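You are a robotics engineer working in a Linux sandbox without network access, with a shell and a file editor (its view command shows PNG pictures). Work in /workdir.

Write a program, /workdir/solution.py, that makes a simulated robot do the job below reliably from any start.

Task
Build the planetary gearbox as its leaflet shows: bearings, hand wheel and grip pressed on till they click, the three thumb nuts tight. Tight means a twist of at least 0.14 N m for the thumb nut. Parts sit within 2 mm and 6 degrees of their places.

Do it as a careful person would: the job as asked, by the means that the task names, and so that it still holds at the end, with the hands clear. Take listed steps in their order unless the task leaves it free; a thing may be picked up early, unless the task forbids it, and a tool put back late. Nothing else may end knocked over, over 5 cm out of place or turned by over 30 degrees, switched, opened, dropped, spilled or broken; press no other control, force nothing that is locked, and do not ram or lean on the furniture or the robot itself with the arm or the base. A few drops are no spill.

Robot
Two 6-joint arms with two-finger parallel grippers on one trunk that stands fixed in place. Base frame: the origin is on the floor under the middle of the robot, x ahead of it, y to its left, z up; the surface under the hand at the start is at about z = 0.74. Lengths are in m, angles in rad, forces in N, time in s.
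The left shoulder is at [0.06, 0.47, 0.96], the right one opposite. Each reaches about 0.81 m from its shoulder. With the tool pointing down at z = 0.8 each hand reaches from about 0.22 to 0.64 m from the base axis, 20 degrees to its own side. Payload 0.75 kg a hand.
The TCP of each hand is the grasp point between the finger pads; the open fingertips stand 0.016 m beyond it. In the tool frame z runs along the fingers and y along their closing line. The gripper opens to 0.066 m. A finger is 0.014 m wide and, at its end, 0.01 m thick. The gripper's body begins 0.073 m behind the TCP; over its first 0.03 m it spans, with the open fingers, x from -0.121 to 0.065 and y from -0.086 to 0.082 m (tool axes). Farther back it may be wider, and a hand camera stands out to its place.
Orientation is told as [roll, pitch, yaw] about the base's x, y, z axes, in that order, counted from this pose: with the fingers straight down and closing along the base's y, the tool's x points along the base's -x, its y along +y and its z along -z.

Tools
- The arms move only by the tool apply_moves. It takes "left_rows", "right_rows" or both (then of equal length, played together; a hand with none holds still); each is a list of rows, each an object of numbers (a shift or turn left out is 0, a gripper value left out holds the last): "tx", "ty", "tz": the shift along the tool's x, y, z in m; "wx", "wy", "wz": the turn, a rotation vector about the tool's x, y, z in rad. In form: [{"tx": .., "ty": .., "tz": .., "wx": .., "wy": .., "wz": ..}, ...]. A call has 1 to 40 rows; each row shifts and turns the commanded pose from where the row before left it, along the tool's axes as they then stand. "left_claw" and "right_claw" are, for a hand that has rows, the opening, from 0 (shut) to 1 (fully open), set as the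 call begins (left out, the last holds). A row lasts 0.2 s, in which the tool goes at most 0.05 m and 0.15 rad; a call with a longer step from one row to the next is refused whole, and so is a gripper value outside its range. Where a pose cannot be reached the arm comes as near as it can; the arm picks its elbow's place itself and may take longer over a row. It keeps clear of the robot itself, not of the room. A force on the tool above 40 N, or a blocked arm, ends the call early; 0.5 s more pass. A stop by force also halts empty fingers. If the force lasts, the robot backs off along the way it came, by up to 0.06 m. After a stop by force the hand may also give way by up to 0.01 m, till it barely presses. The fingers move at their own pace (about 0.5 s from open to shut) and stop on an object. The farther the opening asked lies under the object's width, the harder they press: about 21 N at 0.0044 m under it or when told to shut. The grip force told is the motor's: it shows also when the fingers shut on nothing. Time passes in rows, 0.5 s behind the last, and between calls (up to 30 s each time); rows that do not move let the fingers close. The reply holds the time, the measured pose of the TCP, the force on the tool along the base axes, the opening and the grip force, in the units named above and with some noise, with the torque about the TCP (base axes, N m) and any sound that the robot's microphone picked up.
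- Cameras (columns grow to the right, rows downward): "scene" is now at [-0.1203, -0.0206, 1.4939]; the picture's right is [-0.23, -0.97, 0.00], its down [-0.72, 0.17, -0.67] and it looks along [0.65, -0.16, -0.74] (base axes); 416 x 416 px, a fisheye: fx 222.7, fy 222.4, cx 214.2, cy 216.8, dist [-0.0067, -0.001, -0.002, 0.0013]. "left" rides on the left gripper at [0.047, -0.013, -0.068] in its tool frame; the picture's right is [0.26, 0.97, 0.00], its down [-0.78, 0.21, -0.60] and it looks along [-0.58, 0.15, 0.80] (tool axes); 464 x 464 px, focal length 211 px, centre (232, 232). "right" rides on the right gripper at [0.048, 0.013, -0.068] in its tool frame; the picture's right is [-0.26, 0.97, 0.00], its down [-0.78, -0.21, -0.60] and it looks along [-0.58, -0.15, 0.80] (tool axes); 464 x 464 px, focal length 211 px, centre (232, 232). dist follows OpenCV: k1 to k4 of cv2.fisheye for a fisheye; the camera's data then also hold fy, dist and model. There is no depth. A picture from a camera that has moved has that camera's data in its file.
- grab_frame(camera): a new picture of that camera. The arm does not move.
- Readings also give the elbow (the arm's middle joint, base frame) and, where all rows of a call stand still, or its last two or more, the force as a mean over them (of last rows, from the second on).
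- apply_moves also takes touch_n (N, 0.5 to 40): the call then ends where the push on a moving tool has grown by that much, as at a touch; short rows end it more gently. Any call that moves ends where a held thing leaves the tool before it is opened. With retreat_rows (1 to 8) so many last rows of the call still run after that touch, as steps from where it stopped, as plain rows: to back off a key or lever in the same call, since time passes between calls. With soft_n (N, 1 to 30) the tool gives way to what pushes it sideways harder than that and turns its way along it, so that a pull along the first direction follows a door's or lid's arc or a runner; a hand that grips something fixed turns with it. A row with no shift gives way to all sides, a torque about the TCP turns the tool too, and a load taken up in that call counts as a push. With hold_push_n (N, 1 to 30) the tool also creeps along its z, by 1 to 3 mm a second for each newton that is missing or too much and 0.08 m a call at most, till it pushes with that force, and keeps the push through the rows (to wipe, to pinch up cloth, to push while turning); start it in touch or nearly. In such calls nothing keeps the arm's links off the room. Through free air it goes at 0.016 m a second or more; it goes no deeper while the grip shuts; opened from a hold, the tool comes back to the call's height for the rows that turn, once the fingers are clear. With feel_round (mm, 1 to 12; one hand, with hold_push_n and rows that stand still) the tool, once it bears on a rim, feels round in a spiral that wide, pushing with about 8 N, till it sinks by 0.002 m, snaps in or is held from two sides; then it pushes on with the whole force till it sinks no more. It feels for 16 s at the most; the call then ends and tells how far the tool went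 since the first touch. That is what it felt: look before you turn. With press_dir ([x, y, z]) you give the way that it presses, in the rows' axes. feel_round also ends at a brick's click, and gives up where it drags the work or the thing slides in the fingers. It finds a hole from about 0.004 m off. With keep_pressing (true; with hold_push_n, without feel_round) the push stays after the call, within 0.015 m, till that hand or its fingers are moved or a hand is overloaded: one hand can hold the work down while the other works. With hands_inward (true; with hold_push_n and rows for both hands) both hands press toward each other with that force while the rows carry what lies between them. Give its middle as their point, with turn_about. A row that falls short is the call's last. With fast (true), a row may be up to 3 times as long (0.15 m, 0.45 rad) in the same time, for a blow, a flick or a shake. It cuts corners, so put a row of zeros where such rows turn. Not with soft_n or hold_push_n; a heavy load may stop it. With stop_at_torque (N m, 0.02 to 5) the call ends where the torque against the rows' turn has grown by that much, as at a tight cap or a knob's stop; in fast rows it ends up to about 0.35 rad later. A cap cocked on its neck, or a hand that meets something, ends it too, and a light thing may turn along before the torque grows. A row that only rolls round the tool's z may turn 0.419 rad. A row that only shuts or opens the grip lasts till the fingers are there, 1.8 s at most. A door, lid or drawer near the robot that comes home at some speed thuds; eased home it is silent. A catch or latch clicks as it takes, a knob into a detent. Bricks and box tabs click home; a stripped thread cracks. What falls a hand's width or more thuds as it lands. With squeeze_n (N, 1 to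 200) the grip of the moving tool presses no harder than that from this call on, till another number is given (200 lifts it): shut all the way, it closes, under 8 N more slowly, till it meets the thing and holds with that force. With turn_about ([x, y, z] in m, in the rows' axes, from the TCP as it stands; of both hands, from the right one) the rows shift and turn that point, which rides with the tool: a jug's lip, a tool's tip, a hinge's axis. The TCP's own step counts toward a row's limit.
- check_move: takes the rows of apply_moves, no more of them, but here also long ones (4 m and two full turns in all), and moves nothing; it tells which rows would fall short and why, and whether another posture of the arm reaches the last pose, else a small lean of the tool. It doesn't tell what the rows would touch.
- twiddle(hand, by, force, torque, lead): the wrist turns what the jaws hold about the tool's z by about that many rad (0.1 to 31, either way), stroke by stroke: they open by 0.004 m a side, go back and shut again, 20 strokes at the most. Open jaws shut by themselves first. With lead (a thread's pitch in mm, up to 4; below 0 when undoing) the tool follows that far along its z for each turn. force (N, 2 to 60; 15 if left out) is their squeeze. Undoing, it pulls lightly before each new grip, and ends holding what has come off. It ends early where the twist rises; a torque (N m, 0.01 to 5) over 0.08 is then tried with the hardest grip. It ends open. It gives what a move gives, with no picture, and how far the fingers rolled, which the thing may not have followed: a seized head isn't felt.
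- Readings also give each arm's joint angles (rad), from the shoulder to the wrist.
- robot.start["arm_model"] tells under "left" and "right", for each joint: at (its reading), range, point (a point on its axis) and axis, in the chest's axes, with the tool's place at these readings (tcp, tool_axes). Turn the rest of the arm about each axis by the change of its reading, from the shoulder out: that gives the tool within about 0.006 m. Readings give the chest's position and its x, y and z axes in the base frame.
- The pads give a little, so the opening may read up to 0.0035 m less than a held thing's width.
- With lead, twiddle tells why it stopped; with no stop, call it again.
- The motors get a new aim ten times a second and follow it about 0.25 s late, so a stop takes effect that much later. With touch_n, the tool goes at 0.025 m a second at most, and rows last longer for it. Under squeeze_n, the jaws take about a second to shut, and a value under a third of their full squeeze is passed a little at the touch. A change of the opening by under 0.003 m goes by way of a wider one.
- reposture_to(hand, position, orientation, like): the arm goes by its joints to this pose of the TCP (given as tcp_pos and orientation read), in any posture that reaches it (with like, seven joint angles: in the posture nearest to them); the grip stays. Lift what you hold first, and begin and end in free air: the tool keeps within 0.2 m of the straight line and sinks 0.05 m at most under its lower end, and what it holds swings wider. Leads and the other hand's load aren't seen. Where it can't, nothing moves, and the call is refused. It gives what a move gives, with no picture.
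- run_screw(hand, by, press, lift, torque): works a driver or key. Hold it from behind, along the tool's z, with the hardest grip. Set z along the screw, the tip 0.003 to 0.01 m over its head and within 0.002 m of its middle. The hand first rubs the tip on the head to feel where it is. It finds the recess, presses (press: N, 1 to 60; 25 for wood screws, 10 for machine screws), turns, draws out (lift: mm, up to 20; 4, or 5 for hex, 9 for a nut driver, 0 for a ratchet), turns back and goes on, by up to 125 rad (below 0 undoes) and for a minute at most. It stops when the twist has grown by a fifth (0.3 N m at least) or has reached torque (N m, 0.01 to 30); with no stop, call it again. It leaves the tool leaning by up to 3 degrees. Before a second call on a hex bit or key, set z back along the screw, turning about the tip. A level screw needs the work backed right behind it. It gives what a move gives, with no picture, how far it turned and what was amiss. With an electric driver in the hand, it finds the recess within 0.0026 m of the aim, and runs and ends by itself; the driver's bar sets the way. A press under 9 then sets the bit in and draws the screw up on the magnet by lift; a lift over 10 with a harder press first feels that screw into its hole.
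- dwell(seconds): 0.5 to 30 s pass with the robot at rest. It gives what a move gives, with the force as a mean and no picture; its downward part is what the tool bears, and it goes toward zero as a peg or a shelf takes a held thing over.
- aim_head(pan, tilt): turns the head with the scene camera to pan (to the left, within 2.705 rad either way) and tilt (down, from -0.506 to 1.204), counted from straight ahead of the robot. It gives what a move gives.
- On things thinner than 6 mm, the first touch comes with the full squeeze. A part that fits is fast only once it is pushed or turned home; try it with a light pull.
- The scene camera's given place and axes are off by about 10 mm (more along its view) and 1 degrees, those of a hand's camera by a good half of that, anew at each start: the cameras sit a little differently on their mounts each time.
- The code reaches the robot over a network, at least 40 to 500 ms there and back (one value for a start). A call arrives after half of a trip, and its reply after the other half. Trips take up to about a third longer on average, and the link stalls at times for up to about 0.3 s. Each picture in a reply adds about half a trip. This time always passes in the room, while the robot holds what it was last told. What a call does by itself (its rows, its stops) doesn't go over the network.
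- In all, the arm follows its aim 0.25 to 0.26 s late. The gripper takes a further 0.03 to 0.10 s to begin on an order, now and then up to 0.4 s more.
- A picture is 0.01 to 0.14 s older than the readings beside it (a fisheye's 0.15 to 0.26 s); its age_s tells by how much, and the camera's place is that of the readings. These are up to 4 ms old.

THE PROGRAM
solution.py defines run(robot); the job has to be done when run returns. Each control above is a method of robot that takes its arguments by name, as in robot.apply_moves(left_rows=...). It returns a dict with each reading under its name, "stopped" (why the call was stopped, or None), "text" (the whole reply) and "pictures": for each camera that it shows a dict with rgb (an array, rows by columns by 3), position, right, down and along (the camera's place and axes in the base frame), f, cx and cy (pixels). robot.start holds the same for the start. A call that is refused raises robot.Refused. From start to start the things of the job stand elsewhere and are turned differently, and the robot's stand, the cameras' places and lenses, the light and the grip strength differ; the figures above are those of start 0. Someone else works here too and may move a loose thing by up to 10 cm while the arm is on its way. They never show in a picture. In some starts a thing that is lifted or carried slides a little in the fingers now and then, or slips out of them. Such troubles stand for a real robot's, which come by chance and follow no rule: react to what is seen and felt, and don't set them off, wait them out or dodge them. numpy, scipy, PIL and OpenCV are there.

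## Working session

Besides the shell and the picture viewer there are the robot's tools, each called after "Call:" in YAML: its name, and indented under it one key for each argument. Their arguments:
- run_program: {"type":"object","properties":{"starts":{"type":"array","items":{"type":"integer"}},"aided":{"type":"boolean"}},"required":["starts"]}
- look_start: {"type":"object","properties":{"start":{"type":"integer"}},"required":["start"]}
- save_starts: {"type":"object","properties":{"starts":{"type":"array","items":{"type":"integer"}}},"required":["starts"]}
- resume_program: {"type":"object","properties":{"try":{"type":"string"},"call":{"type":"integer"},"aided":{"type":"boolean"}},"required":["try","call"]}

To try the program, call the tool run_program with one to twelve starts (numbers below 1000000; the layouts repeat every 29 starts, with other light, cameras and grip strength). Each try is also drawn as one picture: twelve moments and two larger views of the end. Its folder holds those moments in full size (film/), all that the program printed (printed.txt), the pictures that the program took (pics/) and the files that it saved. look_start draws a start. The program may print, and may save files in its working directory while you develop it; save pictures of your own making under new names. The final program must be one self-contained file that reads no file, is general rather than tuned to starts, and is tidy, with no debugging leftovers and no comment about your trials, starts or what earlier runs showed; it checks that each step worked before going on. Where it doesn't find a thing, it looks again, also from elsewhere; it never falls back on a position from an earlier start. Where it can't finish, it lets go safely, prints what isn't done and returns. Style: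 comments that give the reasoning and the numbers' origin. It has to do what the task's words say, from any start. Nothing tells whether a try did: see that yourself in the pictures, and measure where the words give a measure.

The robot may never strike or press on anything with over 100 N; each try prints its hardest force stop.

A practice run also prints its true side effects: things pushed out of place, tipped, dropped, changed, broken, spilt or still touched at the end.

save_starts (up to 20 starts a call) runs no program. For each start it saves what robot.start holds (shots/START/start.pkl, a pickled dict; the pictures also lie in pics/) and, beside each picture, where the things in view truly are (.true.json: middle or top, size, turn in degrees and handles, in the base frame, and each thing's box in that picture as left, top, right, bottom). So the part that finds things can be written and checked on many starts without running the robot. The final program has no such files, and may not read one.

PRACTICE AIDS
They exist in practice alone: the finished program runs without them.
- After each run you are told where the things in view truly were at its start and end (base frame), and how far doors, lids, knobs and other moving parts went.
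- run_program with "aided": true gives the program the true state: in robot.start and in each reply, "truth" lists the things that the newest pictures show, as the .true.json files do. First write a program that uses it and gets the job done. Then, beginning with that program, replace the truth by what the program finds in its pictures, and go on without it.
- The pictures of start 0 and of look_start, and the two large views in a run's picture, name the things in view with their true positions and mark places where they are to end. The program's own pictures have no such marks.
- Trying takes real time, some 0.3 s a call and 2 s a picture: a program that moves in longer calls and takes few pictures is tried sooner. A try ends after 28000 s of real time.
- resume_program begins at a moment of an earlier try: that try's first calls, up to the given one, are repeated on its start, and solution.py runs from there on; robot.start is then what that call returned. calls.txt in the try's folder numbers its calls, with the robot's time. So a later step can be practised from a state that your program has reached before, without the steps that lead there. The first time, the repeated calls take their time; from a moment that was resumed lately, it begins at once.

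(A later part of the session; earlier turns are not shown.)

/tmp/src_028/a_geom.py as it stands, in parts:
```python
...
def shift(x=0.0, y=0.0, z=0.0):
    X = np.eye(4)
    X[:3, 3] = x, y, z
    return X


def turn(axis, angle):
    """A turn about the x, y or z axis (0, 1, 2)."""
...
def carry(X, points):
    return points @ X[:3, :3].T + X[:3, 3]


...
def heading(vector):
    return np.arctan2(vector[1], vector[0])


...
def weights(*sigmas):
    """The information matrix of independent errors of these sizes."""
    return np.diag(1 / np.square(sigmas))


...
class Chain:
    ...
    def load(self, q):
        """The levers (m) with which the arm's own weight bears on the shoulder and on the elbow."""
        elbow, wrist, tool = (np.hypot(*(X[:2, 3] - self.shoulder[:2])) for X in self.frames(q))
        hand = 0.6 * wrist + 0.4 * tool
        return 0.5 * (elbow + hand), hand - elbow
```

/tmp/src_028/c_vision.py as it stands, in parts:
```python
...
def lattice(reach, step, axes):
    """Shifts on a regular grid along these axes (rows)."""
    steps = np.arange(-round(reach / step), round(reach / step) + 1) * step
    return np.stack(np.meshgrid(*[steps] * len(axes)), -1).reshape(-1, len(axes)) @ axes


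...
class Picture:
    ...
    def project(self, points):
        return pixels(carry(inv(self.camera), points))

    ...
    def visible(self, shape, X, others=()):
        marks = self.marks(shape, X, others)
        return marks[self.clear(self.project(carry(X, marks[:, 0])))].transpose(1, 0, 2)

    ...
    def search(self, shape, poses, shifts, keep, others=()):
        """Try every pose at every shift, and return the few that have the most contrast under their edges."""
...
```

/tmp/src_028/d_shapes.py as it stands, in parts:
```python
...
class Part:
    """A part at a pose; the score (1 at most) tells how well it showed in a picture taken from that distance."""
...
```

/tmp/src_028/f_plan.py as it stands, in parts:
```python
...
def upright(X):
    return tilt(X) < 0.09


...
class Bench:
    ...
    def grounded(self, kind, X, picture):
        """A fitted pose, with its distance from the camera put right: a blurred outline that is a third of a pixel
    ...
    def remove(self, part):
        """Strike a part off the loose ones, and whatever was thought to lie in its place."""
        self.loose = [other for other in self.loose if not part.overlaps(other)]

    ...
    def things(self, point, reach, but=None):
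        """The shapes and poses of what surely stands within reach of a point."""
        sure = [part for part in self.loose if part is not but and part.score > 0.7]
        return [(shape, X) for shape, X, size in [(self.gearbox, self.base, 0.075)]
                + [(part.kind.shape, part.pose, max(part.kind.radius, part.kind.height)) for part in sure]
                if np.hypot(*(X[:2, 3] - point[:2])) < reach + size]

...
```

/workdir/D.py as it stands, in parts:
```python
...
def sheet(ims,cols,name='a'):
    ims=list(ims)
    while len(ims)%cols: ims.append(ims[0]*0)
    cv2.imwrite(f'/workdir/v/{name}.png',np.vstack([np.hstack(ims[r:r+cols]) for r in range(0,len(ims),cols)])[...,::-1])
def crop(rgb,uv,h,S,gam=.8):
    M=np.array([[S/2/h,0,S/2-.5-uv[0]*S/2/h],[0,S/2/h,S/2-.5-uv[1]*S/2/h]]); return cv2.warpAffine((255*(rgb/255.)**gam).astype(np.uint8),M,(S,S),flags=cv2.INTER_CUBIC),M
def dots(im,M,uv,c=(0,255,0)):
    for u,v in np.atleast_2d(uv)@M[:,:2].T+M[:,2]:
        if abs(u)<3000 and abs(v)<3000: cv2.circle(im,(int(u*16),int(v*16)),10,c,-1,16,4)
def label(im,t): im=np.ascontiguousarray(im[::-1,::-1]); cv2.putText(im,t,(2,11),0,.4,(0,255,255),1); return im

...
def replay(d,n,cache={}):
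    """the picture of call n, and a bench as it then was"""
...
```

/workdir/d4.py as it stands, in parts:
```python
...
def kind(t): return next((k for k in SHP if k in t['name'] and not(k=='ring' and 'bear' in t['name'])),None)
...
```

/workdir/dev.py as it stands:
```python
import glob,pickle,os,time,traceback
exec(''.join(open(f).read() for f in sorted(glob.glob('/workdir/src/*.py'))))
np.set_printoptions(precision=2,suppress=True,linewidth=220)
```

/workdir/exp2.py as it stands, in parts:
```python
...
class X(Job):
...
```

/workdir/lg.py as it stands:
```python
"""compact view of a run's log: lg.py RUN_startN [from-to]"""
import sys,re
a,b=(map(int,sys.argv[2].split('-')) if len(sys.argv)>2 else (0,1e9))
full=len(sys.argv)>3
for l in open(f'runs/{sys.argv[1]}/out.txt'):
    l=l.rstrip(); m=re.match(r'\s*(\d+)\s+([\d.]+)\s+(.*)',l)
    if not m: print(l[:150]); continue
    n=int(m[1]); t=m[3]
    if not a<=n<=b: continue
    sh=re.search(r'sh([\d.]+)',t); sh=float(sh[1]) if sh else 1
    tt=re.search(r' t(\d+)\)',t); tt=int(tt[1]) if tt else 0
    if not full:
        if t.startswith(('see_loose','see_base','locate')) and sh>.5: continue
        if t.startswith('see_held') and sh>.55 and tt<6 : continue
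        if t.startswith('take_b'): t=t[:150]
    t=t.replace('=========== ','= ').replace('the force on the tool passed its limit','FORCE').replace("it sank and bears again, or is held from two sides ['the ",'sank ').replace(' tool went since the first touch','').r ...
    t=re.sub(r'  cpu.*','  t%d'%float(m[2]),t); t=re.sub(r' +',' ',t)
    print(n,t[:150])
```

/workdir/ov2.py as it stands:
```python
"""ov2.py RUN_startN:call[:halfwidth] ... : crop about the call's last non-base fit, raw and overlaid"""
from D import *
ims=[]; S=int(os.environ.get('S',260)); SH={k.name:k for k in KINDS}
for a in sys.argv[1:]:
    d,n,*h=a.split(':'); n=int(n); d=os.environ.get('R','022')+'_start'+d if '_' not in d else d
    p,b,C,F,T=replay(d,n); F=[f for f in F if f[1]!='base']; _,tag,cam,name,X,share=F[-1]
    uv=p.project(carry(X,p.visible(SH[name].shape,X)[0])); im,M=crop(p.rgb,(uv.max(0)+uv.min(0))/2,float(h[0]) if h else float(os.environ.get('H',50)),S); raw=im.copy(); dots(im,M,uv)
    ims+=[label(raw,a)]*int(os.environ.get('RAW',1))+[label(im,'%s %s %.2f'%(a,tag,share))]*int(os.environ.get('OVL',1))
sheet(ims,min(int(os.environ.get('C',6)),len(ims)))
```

View /workdir/v/a.png

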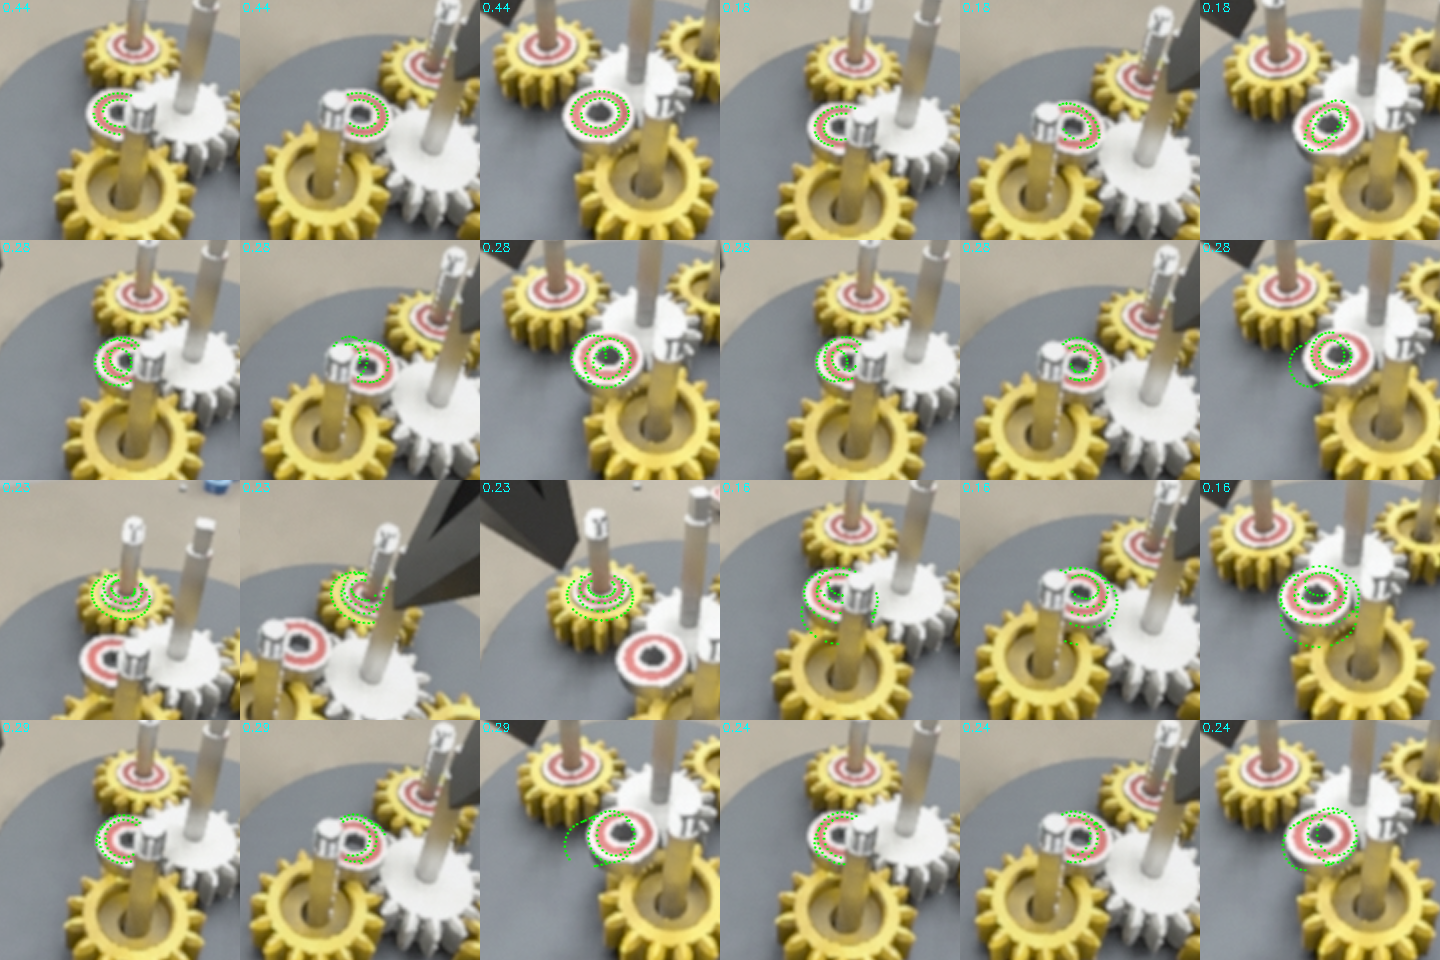

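```bash
cd /workdir && cat D.py | sed -n 20,45p; cat > ov3.py <<'EOF'
"""ov3.py RUN_startN:call ... : base fits"""
from D import *
ims=[]; S=int(os.environ.get('S',330))
for a in sys.argv[1:]:
    d,n,*h=a.split(':'); n=int(n); d=os.environ.get('R','028')+'_start'+d
    p,b,C,F,T=replay(d,n); f=[f for f in F if f[1]=='base'][-1]; X=f[4]
    held=[(q[3],q[4]) for q in F if q[1]=='held']; SH={k.name:k for k in KINDS}
    uv=p.project(carry(X,p.visible(b.gearbox,X,[(SH[k].shape,Y) for k,Y in held])[0])); im,M=crop(p.rgb,p.project(carry(X,UP*.02)),float(h[0]) if h else 150,S); dots(im,M,uv)
    ims+=[label(im,'%s %.2f y%.0f'%(a,f[5],np.degrees(heading(X[:,0]))))]
sheet(ims,min(int(os.environ.get('C',4)),len(ims)))
EOF
S=380 python3 ov3.py 210:676 210:700 210:702 210:704 210:744 210:750 210:811 210:831
```

```text
_P={}
def pic_file(d,n,trace):
    if d not in _P: _P[d]=dict(zip([i+1 for i,t in enumerate(trace) if t[0]=='grab_frame'],sorted((f for f in glob.glob(f'runs/{d}/pics/*.png') if '/000_' not in f),key=lambda f:int(f.split('/')[-1].split('_')[0]))))
    return _P[d][n]
def replay(d,n,cache={}):
    """the picture of call n, and a bench as it then was"""
    if d not in cache: cache[d]=pickle.load(open(f'runs/{d}/fits.pkl','rb')),pickle.load(open(f'runs/{d}/ctx.pkl','rb'))
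    (fits,trace),ctx=cache[d]; C=ctx[n]; SH={k.name:k for k in KINDS}; b=Bench(); b.base=C['base']; b.lay_out(C['mat'])
    for nm,X in C['fitted']: b.add(Part(SH[nm],X))
    b.loose=[Part(SH[nm],X,s) for nm,X,s in C['loose']]
    p=Picture(cv2.imread(pic_file(d,n,trace))[...,::-1].copy(),C['camera'],finger_mask(C['mount'],C['width']))
    return p,b,C,[f for f in fits if f[0][0]==n],trace[n-1][2].get('truth')
```

View /workdir/v/a.png

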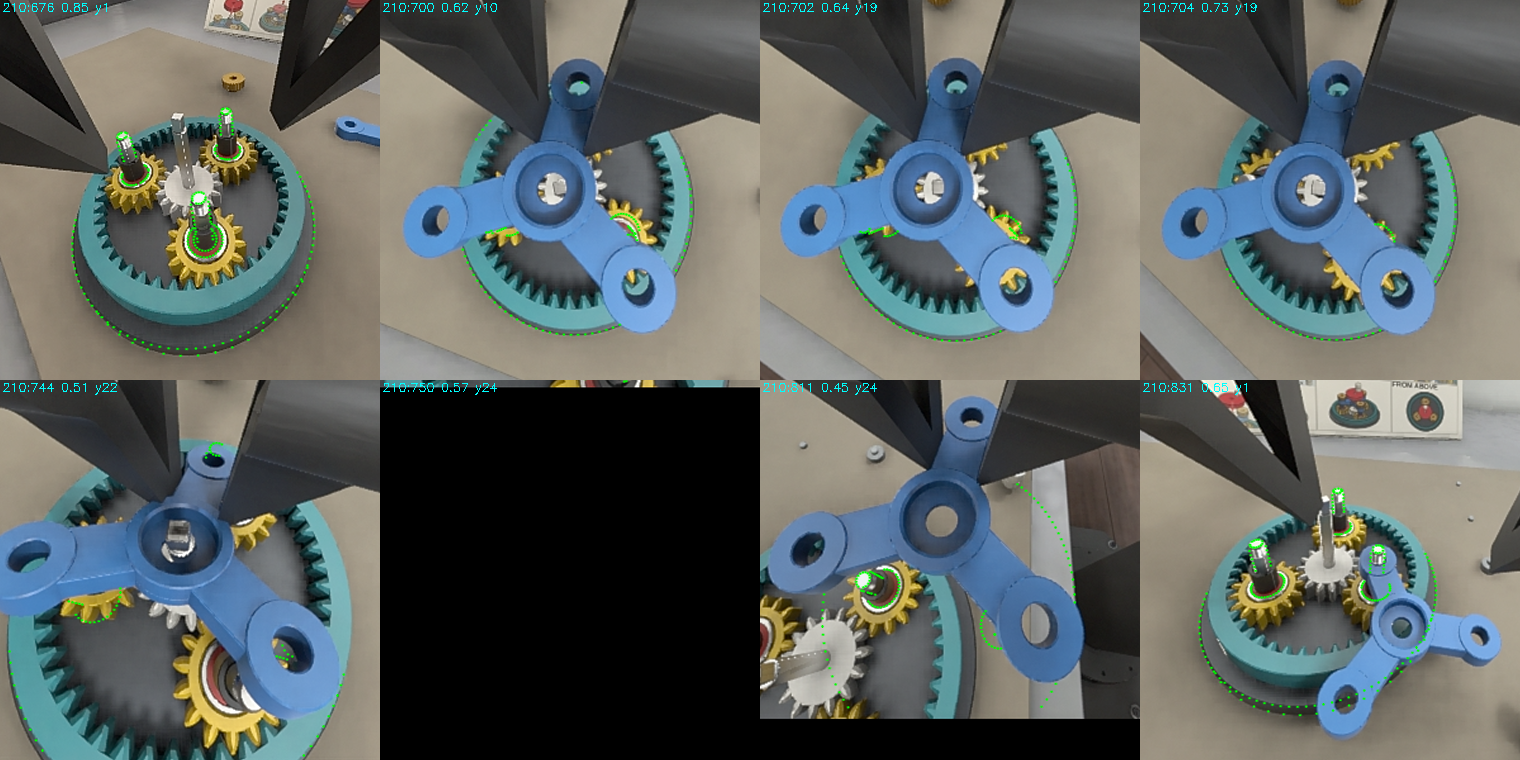

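```bash
cd /workdir && cat > tr.py <<'EOF'
import sys,pickle,numpy as np
np.set_printoptions(precision=3,suppress=True,linewidth=200)
fits,tr=pickle.load(open(f'runs/{sys.argv[1]}/fits.pkl','rb')); a,b=map(int,sys.argv[2].split('-')); s=sys.argv[3]
for n in range(a,b+1):
    name,k,r=tr[n-1]
    print(n,name[:5],np.array(r[s+'_tcp_pos']),np.round(r[s+'_orientation'],2),'F',np.round(r[s+'_ft_force']).astype(int),'q',np.round(np.delete(r[s+'_joint angles'],2),2),'w%.0f'%(r[s+'_grip_width']*1e3),(r['stopped'] or '')[11:17],np.round(r[s+'_elbow'],2))
EOF
python3 tr.py 028_start205 777-797 right; python3 tr.py 028_start205 777-779 left; python3 tr.py 028_start205 829-838 right; grep -n "def travel" -A42 src/b_arm.py
```

```text
777 apply [ 0.31  -0.439  0.997] [ 0.04 -0.3   0.1 ] F [-1  0 -1] q [ 0.1  -0.53  2.3   0.04  1.07 -0.03] w66  [-0.04 -0.48  1.25]
778 repos [ 0.31  -0.439  0.997] [ 0.04 -0.3   0.1 ] F [0 0 0] q [ 0.1  -0.53  2.3   0.04  1.07 -0.03] w66  [-0.04 -0.48  1.25]
779 apply [ 0.31  -0.439  0.997] [ 0.04 -0.3   0.1 ] F [0 0 0] q [ 0.1  -0.53  2.3   0.04  1.07 -0.03] w66  [-0.04 -0.48  1.25]
780 apply [ 0.571 -0.1    0.898] [ 0.04 -0.22  0.65] F [-16 -12   0] q [ 0.61  1.04  0.42  0.05  1.46 -0.04] w66  [ 0.29 -0.3   1.06]
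781 repos [ 0.572 -0.099  0.898] [ 0.04 -0.23  0.65] F [-1 -1  3] q [ 0.61  1.04  0.42  0.05  1.45 -0.04] w66  [ 0.29 -0.3   1.06]
782 apply [ 0.571 -0.1    0.844] [ 0.04 -0.22  0.65] F [26 18 -2] q [ 0.61  1.03  0.63  0.05  1.26 -0.05] w66  [ 0.3  -0.3   1.06]
777 apply [0.32  0.431 0.998] [-0.06 -0.31 -0.1 ] F [12 -2  2] q [ 0.1  -0.5   2.29  0.08  1.04 -0.04] w66  [-0.03  0.48  1.25]
778 repos [0.317 0.433 0.997] [-0.06 -0.3  -0.1 ] F [10 -3  0] q [ 0.09 -0.51  2.29  0.08  1.06 -0.04] w66  [-0.03  0.48  1.25]
779 apply [0.317 0.433 0.997] [-0.06 -0.3  -0.1 ] F [ 9 -2 -3] q [ 0.09 -0.51  2.29  0.08  1.06 -0.04] w66  [-0.03  0.48  1.25]
829 repos [ 0.565 -0.11   0.931] [ 0.29 -0.01 -0.14] F [-12  -8   0] q [0.55 1.   0.39 0.21 1.55 0.7 ] w66  [ 0.3  -0.32  1.07]
830 apply [ 0.564 -0.102  0.879] [ 0.03 -0.19  0.65] F [-21 -15  -4] q [ 0.62  1.01  0.54  0.04  1.4  -0.04] w66  [ 0.29 -0.3   1.07]
831 repos [ 0.565 -0.101  0.882] [ 0.03 -0.2   0.66] F [-28 -20  -4] q [ 0.62  1.01  0.53  0.04  1.4  -0.05] w66  [ 0.29 -0.3   1.07]
832 apply [ 0.564 -0.102  0.88 ] [ 0.03 -0.2   0.66] F [-23 -16  -5] q [ 0.62  1.    0.56  0.04  1.38 -0.05] w66 row 3  [ 0.29 -0.31  1.07]
833 apply [ 0.569 -0.1    0.852] [ 0.04 -0.24  0.65] F [11  9  5] q [ 0.62  1.    0.66  0.04  1.25 -0.04] w66  [ 0.29 -0.31  1.07]
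197:    def travel(self, X, height, opening=None):
198-        """Rise to the travel height, cross over and come down to X."""
199-        start = self.actual(self.goal)
200-        up = [raised(start, rise) for rise in np.arange(0.03, height - start[2, 3] + 0.029, 0.03)]
201-        a, b = self.aim(([start] + up)[-1]), self.aim(raised(X, max(0.0, height - X[2, 3])))
202-        n = int(np.abs(b - a).max() / 0.4) + 1
203-        across = [self.actual(a + (b - a) * (k + 1) / n) for k in range(n)]
204-        self.move(up + [raised(Y, max(0.0, height - Y[2, 3])) for Y in across])
205-        self.sync()
206-        down = [raised(X, rise) for rise in np.arange(0, height - X[2, 3], 0.04)[::-1]]
207-        if down or opening is not None:
208-            self.move(down or [X], opening=opening)
209-
210-    def arrive(self, X, tolerance=0.65 * MM, tries=4, rise=0.024):
211-        """Come down to X until it is met sideways.
212-
213-        Friction leaves each joint short of its aim, by much the same whenever it comes the same way. So the
214-        hand always comes from above, with the joints that a descent hardly moves coming from one side, and
215-        the mean of what was missing is added to the next try's aim."""
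216-        above, aside = self.aim(raised(X, rise)) - self.aim(X), np.array([0.008, 0, -0.008, 0.015, 0, 0.015])
217-        for _ in range(tries):
218-            goal = self.aim(raised(X, 3 * MM * (not self.landings)))  # the first landing may come out too low
219-            path = [goal + above * (1 - t) + aside * max(0, 1 - 1.5 * t) for t in np.arange(7) / 6]
220-            self.lag = self.lag + self.short / min(self.landings + 0.25, 3) * bool(self.landings)
221-            self.move([self.actual(q) for q in path])
222-            self.short, self.landings = goal - self.joints, self.landings + 1
223-            miss = gap(X, self.tool)
224-            if np.hypot(*miss[3:5]) < tolerance and np.linalg.norm(miss[:3]) < 0.015 and -0.007 < miss[5] < 0.004:
225-                break
226-
227-    def sink(self, height, stride=6 * MM):
228-        """Command one move straight down to that height. The arm is soft: it presses with about 1 N for each mm
229-        that it is held short."""
230-        way, start = self.tool[2, 3] - height, self.actual(self.goal)
231-        n = int(np.ceil(way / stride))
232-        if n > 0:
233-            self.follow([raised(start, -way * (k + 1) / n) for k in range(n)])
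234-        return self.tool[2, 3] - height
235-
236-    def lower(self, height):
237-        """Go on down to that height, making up once for what friction holds back."""
238-        if self.sink(height) > 1 * MM:
239-            self.sink(height)Traceback (most recent call last):
  File "/workdir/tr.py", line 6, in <module>
    print(n,name[:5],np.array(r[s+'_tcp_pos']),np.round(r[s+'_orientation'],2),'F',np.round(r[s+'_ft_force']).astype(int),'q',np.round(np.delete(r[s+'_joint angles'],2),2),'w%.0f'%(r[s+'_grip_width']*1e3),(r['stopped'] or '')[11:17],np.round(r[s+'_elbow'],2))
                              ~^^^^^^^^^^^^^^
KeyError: 'right_tcp_pos'
Traceback (most recent call last):
  File "/workdir/tr.py", line 6, in <module>
    print(n,name[:5],np.array(r[s+'_tcp_pos']),np.round(r[s+'_orientation'],2),'F',np.round(r[s+'_ft_force']).astype(int),'q',np.round(np.delete(r[s+'_joint angles'],2),2),'w%.0f'%(r[s+'_grip_width']*1e3),(r['stopped'] or '')[11:17],np.round(r[s+'_elbow'],2))
                              ~^^^^^^^^^^^^^^
KeyError: 'right_tcp_pos'
```

```bash
cd /workdir && grep -E "locate|see_loose|no longer|search|plan >" runs/028_start206/out.txt | awk '$1>900 || $1!~/^[0-9]/' | cut -c1-110 | head -56
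```

```text
 989 1756.2   locate > [ 251.  -303.6  747.1] t90 sh0.49 sc0.49  
 996 1769.1   locate > [662.4  79.1 747.2] t90 sh0.49 sc0.43  
 996 1769.1   locate > [661.1 117.4 742.7] t0 sh0.35 sc0.45  
1000 1775.6   locate > [662.  140.4 746.9] t90 sh0.45 sc0.78  
1000 1775.6   search 
1064 1874.3   locate > [665.2 117.8 741.9] t0 sh0.45 sc0.44  
1068 1881.1   locate > [664.5 138.7 747.2] t90 sh0.39 sc0.54  
1072 1888.5   search 
1133 1976.9   locate > [ 254.2 -296.7  739.5] t0 sh0.48 sc0.49  
1133 1976.9   plan > right lean0.10 z10.5 
the spacer is no longer where it was
1144 1993.8   locate > [ 260.2 -296.2  738.3] t0 sh0.41 sc0.54  
1155 2012.7   locate > [662.7  80.1 746.3] t90 sh0.46 sc0.42  
1155 2012.7   locate > [663.  112.4 740.1] t0 sh0.39 sc0.56  
1159 2018.8   locate > [662.2 140.7 746.9] t90 sh0.33 sc0.58  
1163 2026.2   search 
1224 2116.8   locate > [ 250.6 -286.4  748.5] t90 sh0.47 sc0.57  
1231 2129.2   locate > [242.4 163.5 746.9] t90 sh0.14 sc0.47  
1235 2137.2   locate > [648.2 145.  747.2] t90 sh0.25 sc0.58  
1235 2137.2   search 
1296 2226.6   locate > [ 253.8 -297.1  738.7] t0 sh0.52 sc0.52  
1296 2226.6   plan > right lean0.20 z11.0 
the spacer is no longer where it was
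1307 2250.0   locate > [ 257.1 -297.   738.7] t0 sh0.44 sc0.52  
1314 2262.8   locate > [644.4 142.6 746.1] t90 sh0.34 sc0.54  
1326 2283.7   search 
1387 2375.5   locate > [ 251.  -286.3  747.9] t90 sh0.52 sc0.56  
1394 2388.1   locate > [241.3 166.9 746.5] t90 sh0.14 sc0.47  
1398 2395.8   locate > [655.1 115.3 748.1] t90 sh0.51 sc0.48  
1402 2402.8   locate > [646.  141.8 745.2] t90 sh0.36 sc0.53  
1402 2402.8   search 
1463 2492.8   locate > [ 253.8 -297.   739.1] t0 sh0.53 sc0.54  
1463 2492.8   plan > right lean0.20 z10.6 
the spacer is no longer where it was
1474 2512.8   locate > [ 250.7 -290.8  747.5] t90 sh0.54 sc0.57  
1485 2532.7   locate > [650.8 132.4 746.5] t90 sh0.40 sc0.59  
1493 2546.0   search 
1557 2645.1   locate > [674.8  92.5 748.1] t90 sh0.40 sc0.51  
1557 2645.1   locate > [665.9 118.4 741.4] t0 sh0.46 sc0.59  
1564 2659.1   locate > [ 250.9 -286.2  747.9] t90 sh0.55 sc0.58  
1571 2671.5   locate > [247.9 158.7 746.8] t90 sh0.33 sc0.47  
1578 2685.0   locate > [ 227.6 -234.   746.8] t90 sh0.19 sc0.35  
1578 2685.0   search 
1642 2780.2   locate > [ 253.5 -297.2  739. ] t0 sh0.46 sc0.60  
1642 2780.2   plan > right lean0.20 z11.0 
the spacer is no longer where it was
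1653 2805.8   locate > [ 250.4 -303.5  747.6] t90 sh0.53 sc0.53  
1664 2824.5   locate > [651.7 131.9 745.7] t90 sh0.30 sc0.52  
1672 2839.2   locate > [678.8  86.8 744. ] t90 sh0.47 sc0.56  
1676 2845.1   search 
1740 2942.4   locate > [255.3 157.9 747.1] t90 sh0.12 sc0.47  
1747 2954.8   locate > [ 250.4 -287.2  747.6] t90 sh0.57 sc0.61  
1758 2974.6   locate > [661.2 118.  743.5] t0 sh0.42 sc0.68  
1758 2974.6   plan > left lean0.85 z12.5 
1762 2982.5   see_loose > [656.  114.1 740.8] t0 sh0.38 
the spacer is no longer where it was
```

```bash
cd /workdir && sed -i "s/^    print(n,name/    if name!='grab_frame': print(n,name/" tr.py && python3 tr.py 028_start205 782-797 right; python3 tr.py 028_start205 834-841 right; sed -n 95,196p src/b_arm.py
```

```text
782 apply [ 0.571 -0.1    0.844] [ 0.04 -0.22  0.65] F [26 18 -2] q [ 0.61  1.03  0.63  0.05  1.26 -0.05] w66  [ 0.3  -0.3   1.06]
784 apply [ 0.57  -0.107  0.897] [ 0.11 -0.31  1.08] F [-16 -10  -4] q [ 0.54  0.99  0.54  0.26  1.4  -0.58] w66 row 11 [ 0.3  -0.33  1.07]
785 apply [ 0.573 -0.106  0.91 ] [ 0.1  -0.32  1.08] F [-27 -17  -5] q [ 0.54  0.99  0.51  0.25  1.42 -0.56] w66 row 9  [ 0.3  -0.33  1.08]
786 apply [ 0.571 -0.105  0.905] [ 0.09 -0.3   1.02] F [-26 -16  -5] q [ 0.55  0.98  0.52  0.22  1.41 -0.49] w66 row 11 [ 0.3  -0.32  1.07]
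787 apply [ 0.571 -0.105  0.905] [ 0.09 -0.3   1.02] F [-25 -16  -5] q [ 0.55  0.98  0.52  0.22  1.41 -0.49] w66  [ 0.3  -0.32  1.07]
788 apply [ 0.568 -0.109  0.947] [ 0.08 -0.31  1.02] F [28 16  2] q [ 0.55  0.97  0.4   0.21  1.53 -0.47] w66  [ 0.3  -0.32  1.08]
789 repos [ 0.566 -0.11   0.953] [ 0.08 -0.3   1.02] F [-21 -12  -6] q [ 0.55  0.97  0.39  0.21  1.55 -0.47] w66  [ 0.3  -0.32  1.08]
790 apply [ 0.566 -0.101  0.886] [ 0.03 -0.21  0.66] F [9 6 6] q [ 0.62  1.01  0.52  0.04  1.4  -0.05] w66  [ 0.29 -0.3   1.07]
791 repos [ 0.566 -0.101  0.886] [ 0.03 -0.21  0.66] F [5 3 5] q [ 0.62  1.01  0.52  0.04  1.4  -0.04] w66  [ 0.29 -0.3   1.07]
792 apply [ 0.564 -0.101  0.839] [ 0.03 -0.22  0.65] F [6 3 5] q [ 0.62  1.    0.7   0.04  1.23 -0.04] w66  [ 0.29 -0.3   1.07]
794 apply [ 0.567 -0.106  0.889] [ 0.19 -0.14  0.21] F [6 3 1] q [0.58 1.   0.54 0.13 1.41 0.35] w66 row 11 [ 0.3  -0.32  1.07]
795 apply [ 0.568 -0.102  0.907] [ 0.23 -0.15  0.17] F [-12  -7  -4] q [0.58 0.98 0.52 0.16 1.42 0.39] w66 row 6  [ 0.3  -0.31  1.08]
796 apply [ 0.569 -0.104  0.906] [ 0.22 -0.16  0.17] F [17 10  4] q [0.58 0.97 0.53 0.14 1.41 0.38] w66 row 8  [ 0.29 -0.32  1.08]
797 apply [ 0.569 -0.104  0.906] [ 0.22 -0.16  0.17] F [14  8  3] q [0.58 0.97 0.53 0.14 1.41 0.38] w66  [ 0.29 -0.32  1.08]
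835 apply [ 0.588 -0.09   0.9  ] [ 0.01 -0.78  0.33] F [20 16 -4] q [ 0.7   0.7   1.25 -0.52  0.52  0.73] w66  [ 0.24 -0.32  1.15]
836 repos [ 0.586 -0.091  0.898] [ 0.   -0.78  0.34] F [11  9  0] q [ 0.7   0.69  1.26 -0.52  0.51  0.73] w66  [ 0.24 -0.32  1.15]
837 apply [ 0.584 -0.093  0.8  ] [-0.01 -0.75  0.34] F [1 1 5] q [ 0.7   0.86  1.3  -0.77  0.37  1.  ] w29  [ 0.26 -0.3   1.11]
839 apply [ 0.588 -0.095  0.78 ] [-0.01 -0.76  0.32] F [-5 -3  6] q [ 0.7   0.91  1.28 -0.84  0.36  1.09] w29  [ 0.27 -0.3   1.1 ]
840 apply [ 0.589 -0.091  0.787] [-0.   -0.77  0.32] F [-5 -3  7] q [ 0.7   0.9   1.27 -0.86  0.35  1.1 ] w29  [ 0.27 -0.3   1.1 ]

    def drag(self, q):
        """How far the command leads the joints while they move as they last did (measured in free moves)."""
        lever = self.load(q)[0] - 0.3
        friction = np.array([3.5, 17 + 35 * lever, 9, 4, 6, 5]) * self.trend
        return (friction + [0, -8 - 45 * lever, 0, 0, 0, 0]) * 0.001 + self.lag

    def rows(self, path, pace=1.0):
        """Rows that take the joints through these angles; one that turns back first crosses its friction."""
        rows = []
        for q in path:
            before, self.trend = self.trend, np.clip(self.trend + (q - self.goal) / 0.002, -1, 1)
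            if np.abs(self.trend - before)[:3].max() > 0.9:
                rows += self.steps(self.goal + self.drag(self.goal), 1.0)
            rows += self.steps(q + self.drag(q), pace)
            self.goal = q
        return rows

    def steps(self, q, pace):
        """Rows that take the command to these angles, straight in the joints."""
        start, n, excess = self.inverse(self.command), 0, 2
        while excess > 1:
            n = max(n + 1, int(n * excess))
            poses = [self.command] + [self.forward(start + (q - start) * (k + 1) / n) for k in range(n)]
            steps = np.array([gap(inv(A) @ B, np.eye(4)) for A, B in zip(poses, poses[1:])])
            excess = np.max(np.linalg.norm(steps.reshape(-1, 2, 3), axis=2) / [ROW_TURN, ROW_SHIFT]) / pace
        self.command = poses[-1]
        return [dict(zip(("wx", "wy", "wz", "tx", "ty", "tz"), map(float, step))) for step in steps]

    def restart(self):
        self.goal, self.command = self.joints, reading(self.link.reply, self.side)
        self.lag, self.short, self.landings = np.zeros(6), np.zeros(6), 0
        self.bias = 2 * MM * UP  # a hand that is shaken mostly sinks

    def play(self, rows, opening=None, **options):
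        if opening is not None:
            options[self.side + "_claw"] = float(np.clip(opening / FULL_OPENING, 0, 1))
        for first in range(0, len(rows), ROWS):
            reply = self.link.call("apply_moves", **{self.side + "_rows": rows[first:first + ROWS]}, **options)
            if reply["stopped"]:
                break
        if reply["stopped"] or "out of reach" in reply["text"]:
            self.restart()
        elif "hold_push_n" in options:  # the command has crept along the push and is left level with the tool
            way = reading(reply, self.side)[:3, :3] @ options["press_dir"]
            now = reading(reply, self.side)
            self.command = shift(*way * (way @ (now - self.command)[:3, 3])) @ self.command
            goal = self.forward(self.goal)
            self.goal = self.inverse(shift(*way * (way @ (now - goal)[:3, 3])) @ goal)
        return reply

    def follow(self, poses, pace=1.0, **options):
        return self.play(self.rows([self.aim(X) for X in poses], pace), **options)

    def glide(self, poses, **options):
        """Follow poses through free air; returns why the hand was stopped, or None. A stop by force with the arm
        nearly stretched is taken up again more slowly."""
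        for pace in (1, 0.4, 0.2):
            stopped = self.follow(poses, pace, **options)["stopped"]
            if "force" not in (stopped or "") or self.joints[2] > STRETCHED:
                break
            poses = poses[np.argmin([np.linalg.norm(gap(X, self.tool) * ([0.2] * 3 + [1] * 3)) for X in poses]):]
        return stopped

    def move(self, poses, **options):
        stopped = self.glide(poses, **options)
        if stopped:
            raise Mishap(f"the {self.side} arm was stopped: {stopped}")

    def grip(self, opening, rows=1, **options):
        return self.play([{"tx": 0.0}] * rows, opening, **options)

    def sync(self):
        """Make the command known again; only in free air."""
        q = self.goal + self.drag(self.goal)
        X = self.forward(q)
        self.link.call("reposture_to", hand=self.side, position=X[:3, 3].tolist(), like=np.insert(q, 2, 0).tolist(),
                       orientation=Rotation.from_matrix((X @ DOWN)[:3, :3]).as_euler("xyz").tolist())
        self.command, self.landings = X, 0

    def snap(self):
        return self.link.call("grab_frame", camera=self.side)["pictures"][self.side]["rgb"]

    def picture(self, rgb, q, width):
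        return Picture(rgb, self.actual(q) @ self.mount, finger_mask(self.mount, width))

    def look(self):
        return self.picture(self.snap(), self.joints, self.width)

    def view(self, point, distance, swing=0.0, pitch=0.0, roll=0.0):
        """The steepest tool pose, from that pitch on, whose camera has the point at that distance."""
        for pitch in np.arange(pitch, 1.1, 0.05):
            X = hand_pose(point, heading(point - self.shoulder) + swing, pitch) @ turn(2, roll)
            X = shift(*(point - carry(X @ self.mount, SIGHT * distance))) @ X
            if self.reaches(X, 0.35):
                break
        return X

    def rise(self, height):
        start, n = self.tool, int(np.ceil(height / 0.02))
        return self.glide([raised(start, height * (k + 1) / n) for k in range(n)])
```

```bash
cd /workdir && grep -E "locate|see_loose|no longer|search|plan >" runs/028_start206/out.txt | awk '$1>1770 || $1!~/^[0-9]/' | cut -c1-110 | tail -22; R=028 H=32 S=230 C=6 python3 ov2.py 206:989 206:1133 206:1144 206:1747 206:1758 206:1000 206:1960 200:592 209:515
```

```text
1977 3354.8   locate > [655.6 145.6 746.6] t90 sh0.33 sc0.61  
1985 3368.6   search 
2049 3464.9   locate > [317.  -49.3 756.8] t90 sh0.57 sc0.93  
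2049 3464.9   plan > right lean0.85 z19.0 cpu15.5
2056 3495.9   see_loose > [314.  -47.4 755.2] t91 sh0.50 
2059 3502.4   see_loose > [311.3 -49.3 754.7] t90 sh0.58 
2062 3508.8   see_loose > [312.  -49.1 754.7] t89 sh0.58 
2064 3512.4   see_loose > [311.7 -49.4 754.5] t90 sh0.56 
2083 3554.8   locate > [304.4 137.7 747.6] t0 sh0.85 sc0.81  
2083 3554.8   plan > left lean0.00 z18.9 
2087 3560.8   see_loose > [304.4 136.6 747.2] t0 sh0.82 
2090 3567.3   see_loose > [303.5 137.  746.8] t0 sh0.62 
2119 3612.3   locate > [418.3 194.  747.6] t0 sh0.86 sc0.97  
2119 3612.3   plan > left lean0.00 z17.5 
2123 3618.3   see_loose > [417.9 193.4 748.2] t1 sh0.75 
2125 3621.9   see_loose > [418.2 193.  746.9] t1 sh0.74 
2154 3677.1   locate > [ 584.7 -101.6  745.8] t0 sh0.75 sc0.58  
2154 3677.1   plan > right lean0.40 z23.5 
2158 3683.6   see_loose > [ 583.4 -102.7  747.4] t0 sh0.68 
2161 3690.2   see_loose > [ 585.3 -101.4  748.4] t0 sh0.57 
2163 3693.7   see_loose > [ 581.9 -102.5  747.4] t0 sh0.64 
2166 3700.1   see_loose > [ 582.1 -102.3  747.3] t1 sh0.63 
```

View /workdir/v/a.png

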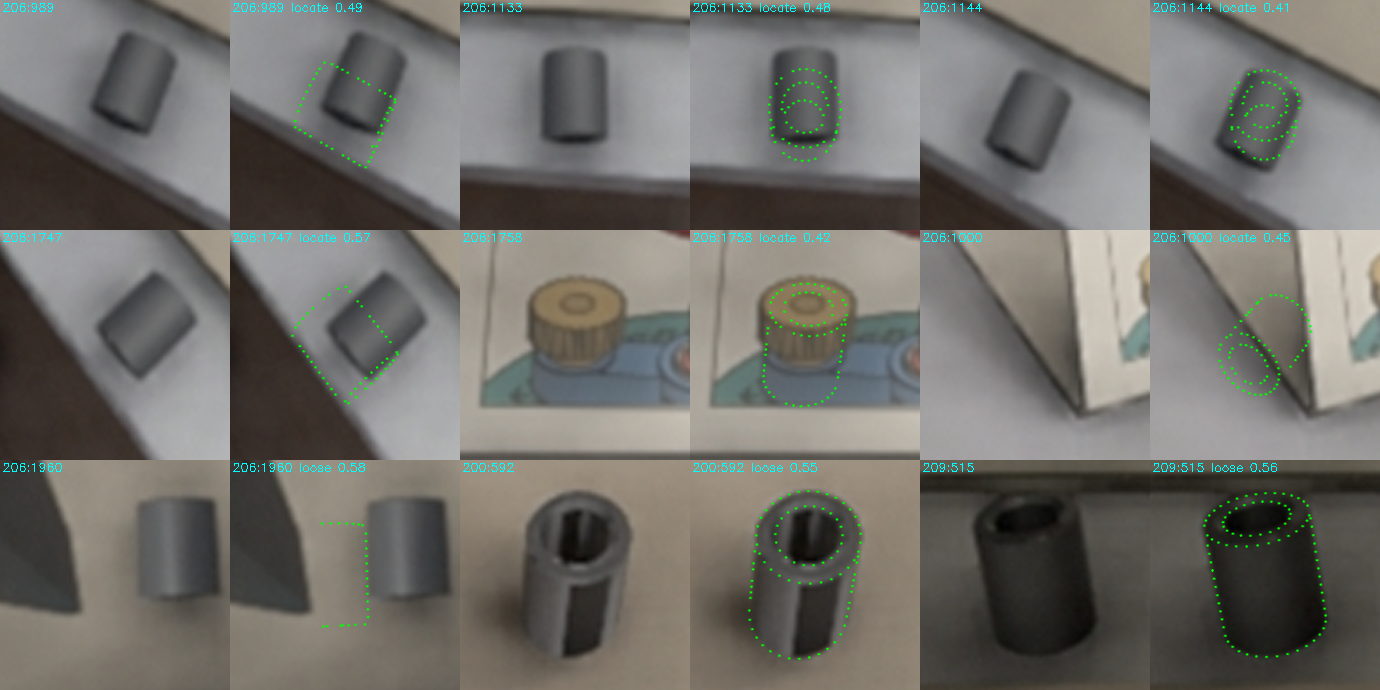

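```bash
cd /workdir && for s in 200:570-720 200:1200-1260 209:500-560 208:990-1050; do echo == $s; python3 lg.py 028_start${s%%:*} ${s##*:} full | grep -E "^[0-9]+ (locate|see_loose|search|plan|see_held.*w[0-9])" | cut -c1-80 | head -24; done; grep -n "STRETCHED =" src/*.py; grep -n "def reaches" -A16 src/*.py
```

```text
== 200:570-720
588 locate [569.2 8.6 745.6] t1 sh0.62 sc0.85
588 plan left lean0.50 z20.0
592 see_loose [566.7 10.8 746.7] t1 sh0.55
605 locate [506.7 -41.7 743. ] t0 sh0.88 sc0.93
605 plan right lean0.40 z19.9 cpu4.4
609 see_loose [505.4 -42.7 746.6] t0 sh0.67
612 see_loose [505.1 -42.6 747.1] t1 sh0.69
616 see_held [ 3.1 -0.4 18.6] t2.8 f37.0 sh0.53 w12.9
637 locate [ 303.9 -198. 746.1] t0 sh0.86 sc0.88
637 plan right lean0.10 z18.1
641 see_loose [ 303.4 -197.9 747.3] t0 sh0.73
654 locate [569.4 9.3 744.2] t1 sh0.65 sc0.86
654 plan left lean0.50 z20.0
658 see_loose [566.7 10.8 746.7] t1 sh0.54
678 locate [568.3 9.6 744.6] t0 sh0.69 sc0.85
678 plan left lean0.50 z20.0 cpu3.7
682 see_loose [566.9 10.4 746.8] t1 sh0.59
685 see_loose [566.3 8.2 747.4] t1 sh0.37
694 locate [578.4 1. 750.5] t0 sh0.66 sc0.95
694 plan left lean0.70 z20.7
705 locate [577.3 1.3 750.8] t1 sh0.61 sc0.96
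712 locate [ 385.6 -224.6 746.2] t0 sh0.88 sc0.90
712 plan right lean0.10 z18.1
716 see_loose [ 385.1 -224.4 747.3] t0 sh0.84
== 200:1200-1260
1228 locate [580.7 -1. 751.8] t0 sh0.64 sc0.97
1228 plan left lean0.70 z21.3 cpu3.6
1242 locate [568.3 10.6 743.8] t1 sh0.64 sc0.86
1249 search
== 209:500-560
508 locate [627.9 -49.8 737. ] t1 sh0.58 sc0.93
508 plan right lean0.70 z11.7
512 see_loose [625.8 -52.1 739.4] t1 sh0.62
515 see_loose [626.2 -51.8 739.5] t1 sh0.56
527 locate [576.1 83.8 745.4] t0 sh0.76 sc0.90
527 plan left lean0.40 z19.9
531 see_loose [575.4 85. 747.3] t0 sh0.69
534 see_loose [575.2 84.8 747.4] t0 sh0.61
539 see_held [ 4.5 0.3 15.8] t1.2 f41.4 sh0.66 w12.5
== 208:990-1050
1004 locate [ 533.2 -356.1 739.1] t0 sh0.46 sc0.90
1004 plan right lean0.00 z10.7
1015 locate [ 532.6 -352.4 741.9] t24 sh0.48 sc0.85
1015 search
src/b_arm.py:7:STRETCHED = 0.95  # with less bend at the elbow, the joints' friction alone can read as 40 N
src/b_arm.py:85:    def reaches(self, X, margin=0.25):
src/b_arm.py-86-        """The margin is the elbow's least bend: a nearly stretched arm cannot correct its reach."""
src/b_arm.py-87-        if np.linalg.norm(X[:3, 3] - X[:3, 2] * WRIST_TO_TCP - self.shoulder) > 0.606:
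src/b_arm.py-88-            return False
src/b_arm.py-89-        q = self.inverse(X) - self.offsets
src/b_arm.py-90-        return q[2] > 0.2 + margin and q[4] > 0.25 and (q > JOINT_LOW).all() and (q < JOINT_HIGH).all()
src/b_arm.py-91-
src/b_arm.py-92-    def works(self, X):
src/b_arm.py-93-        """Whether the hand can come down to X from above."""
src/b_arm.py-94-        return self.reaches(X) and self.reaches(raised(X, 0.06), 0.2)
src/b_arm.py-95-
src/b_arm.py-96-    def drag(self, q):
src/b_arm.py-97-        """How far the command leads the joints while they move as they last did (measured in free moves)."""
src/b_arm.py-98-        lever = self.load(q)[0] - 0.3
src/b_arm.py-99-        friction = np.array([3.5, 17 + 35 * lever, 9, 4, 6, 5]) * self.trend
src/b_arm.py-100-        return (friction + [0, -8 - 45 * lever, 0, 0, 0, 0]) * 0.001 + self.lag
src/b_arm.py-101-
```

```bash
cd /workdir && cat > /tmp/mx.py <<'EOF'
from dev import *
import glob
R=[]
for f in glob.glob('runs/019_start*/log.pkl'):
    T=pickle.load(open(f,'rb'))[2]; m=[t for t in T if t['name']=='gearbox kit board'][0]; M=shift(*m['centre'][:2],MAT)@turn(2,np.radians(m['yaw']+90))
    P={(t['name'],)+tuple(np.round(carry(inv(M),np.array(t['centre']))[:2],2)) for t in T if t['name'] in('spacer','planet gear','sun gear','thumb nut','crank grip','ball bearing','hand wheel')}
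    R+=[(float(p[1]),float(p[2]),p[0],f[14:-8]) for p in P]
R.sort(); print(R[-8:]); print(R[:4])
EOF
PYTHONPATH=. python3 /tmp/mx.py; for s in 201 206 211; do python3 lg.py 028_start$s | grep -B2 FORCE | cut -c1-100; done
```

```text
143 passes True gate49 [-0.2 -0.4 42.8] F+0.5
146 passes False gate14 [3.5 0.5 7. ] F+3.5
147 ! row 4 (right hand): FORCE at 40 N (the readings are from []
148 ! row 6 (right hand): FORCE at 40 N (the readings are from []
2138 ! ['heard: snap']
2140 passes True gate10 [ 0.3 -0.3 0.3] F+4.8
2142 ! row 1 (left hand): FORCE at 40 N (the readings are from a []
69 take_bearings base [397.4 0.6] 0, 25 loose: sun :68,54 plan:88,86,61 ball:92,90,84,79 ring:92 spa
69 drawing [-20. -35. 0.]
78 ! row 5 (left hand): FORCE at 40 N (the readings are from a []Traceback (most recent call last):
  File "/tmp/mx.py", line 1, in <module>
    from dev import *
  File "/workdir/dev.py", line 2, in <module>
    exec(''.join(open(f).read() for f in sorted(glob.glob('/workdir/src/*.py'))))
    ~~~~^^^^^^^^^^^^^^^^^^^^^^^^^^^^^^^^^^^^^^^^^^^^^^^^^^^^^^^^^^^^^^^^^^^^^^^^^
  File "<string>", line 16, in <module>
ModuleNotFoundError: No module named 'cv2'
```

```bash
cd /workdir && cp /tmp/mx.py t_mx.py && python3 t_mx.py; cat > ov4.py <<'EOF'
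"""ov4.py start:call ... : see_loose on the picture after that call"""
from D import *
ims=[]; SH={k.name:k for k in KINDS}
for a in sys.argv[1:]:
    d,n=a.split(':'); n=int(n); d=os.environ.get('R','028')+'_start'+d
    p0,b,C,F,T=replay(d,n); f=[f for f in F if f[1] in('loose','locate')][-1]; part=Part(SH[f[3]],b.grounded(SH[f[3]],f[4],p0))
    m=min(k for k in pickle.load(open(f'runs/{d}/ctx.pkl','rb')) if k>n); p,b,C,F,T=replay(d,m); b.remove(part); kind=part.kind
    others=b.things(part.middle,.06,part); sway=.01 if upright(part.pose) else .05; trust=weights(sway,sway,.05,4*MM,4*MM,1.5*MM+kind.perch/2)
    fit=max((p.fit(kind.shape,X,trust,(4,3,2,2),others,part.pose) for X in p.search(kind.shape,[part.pose],lattice(10*MM,.7*MM,LEVEL),3,others)),key=lambda f:f.support)
    uv=p.project(carry(fit.pose,p.visible(kind.shape,fit.pose)[0])); im,M=crop(p.rgb,p.project(part.middle),60,250); raw=im.copy(); dots(im,M,uv)
    ims+=[label(raw,a),label(im,'%d %.2f'%(m,fit.share))]
sheet(ims,6)
EOF
python3 ov4.py 200:592 200:641 200:658 200:685 200:694 200:1228 209:515 208:1004 201:109
```

```text
[(0.18, -0.07, 'spacer', '9'), (0.18, -0.06, 'spacer', '6'), (0.18, -0.02, 'spacer', '12'), (0.18, 0.06, 'spacer', '12'), (0.18, 0.11, 'crank grip', '15'), (0.18, 0.15, 'spacer', '17'), (0.19, 0.0, 'spacer', '12'), (0.2, 0.02, 'spacer', '12')]
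[(-0.19, -0.1, 'spacer', '10'), (-0.18, -0.3, 'spacer', '3'), (-0.18, -0.25, 'spacer', '5'), (-0.18, -0.09, 'spacer', '19')]
```

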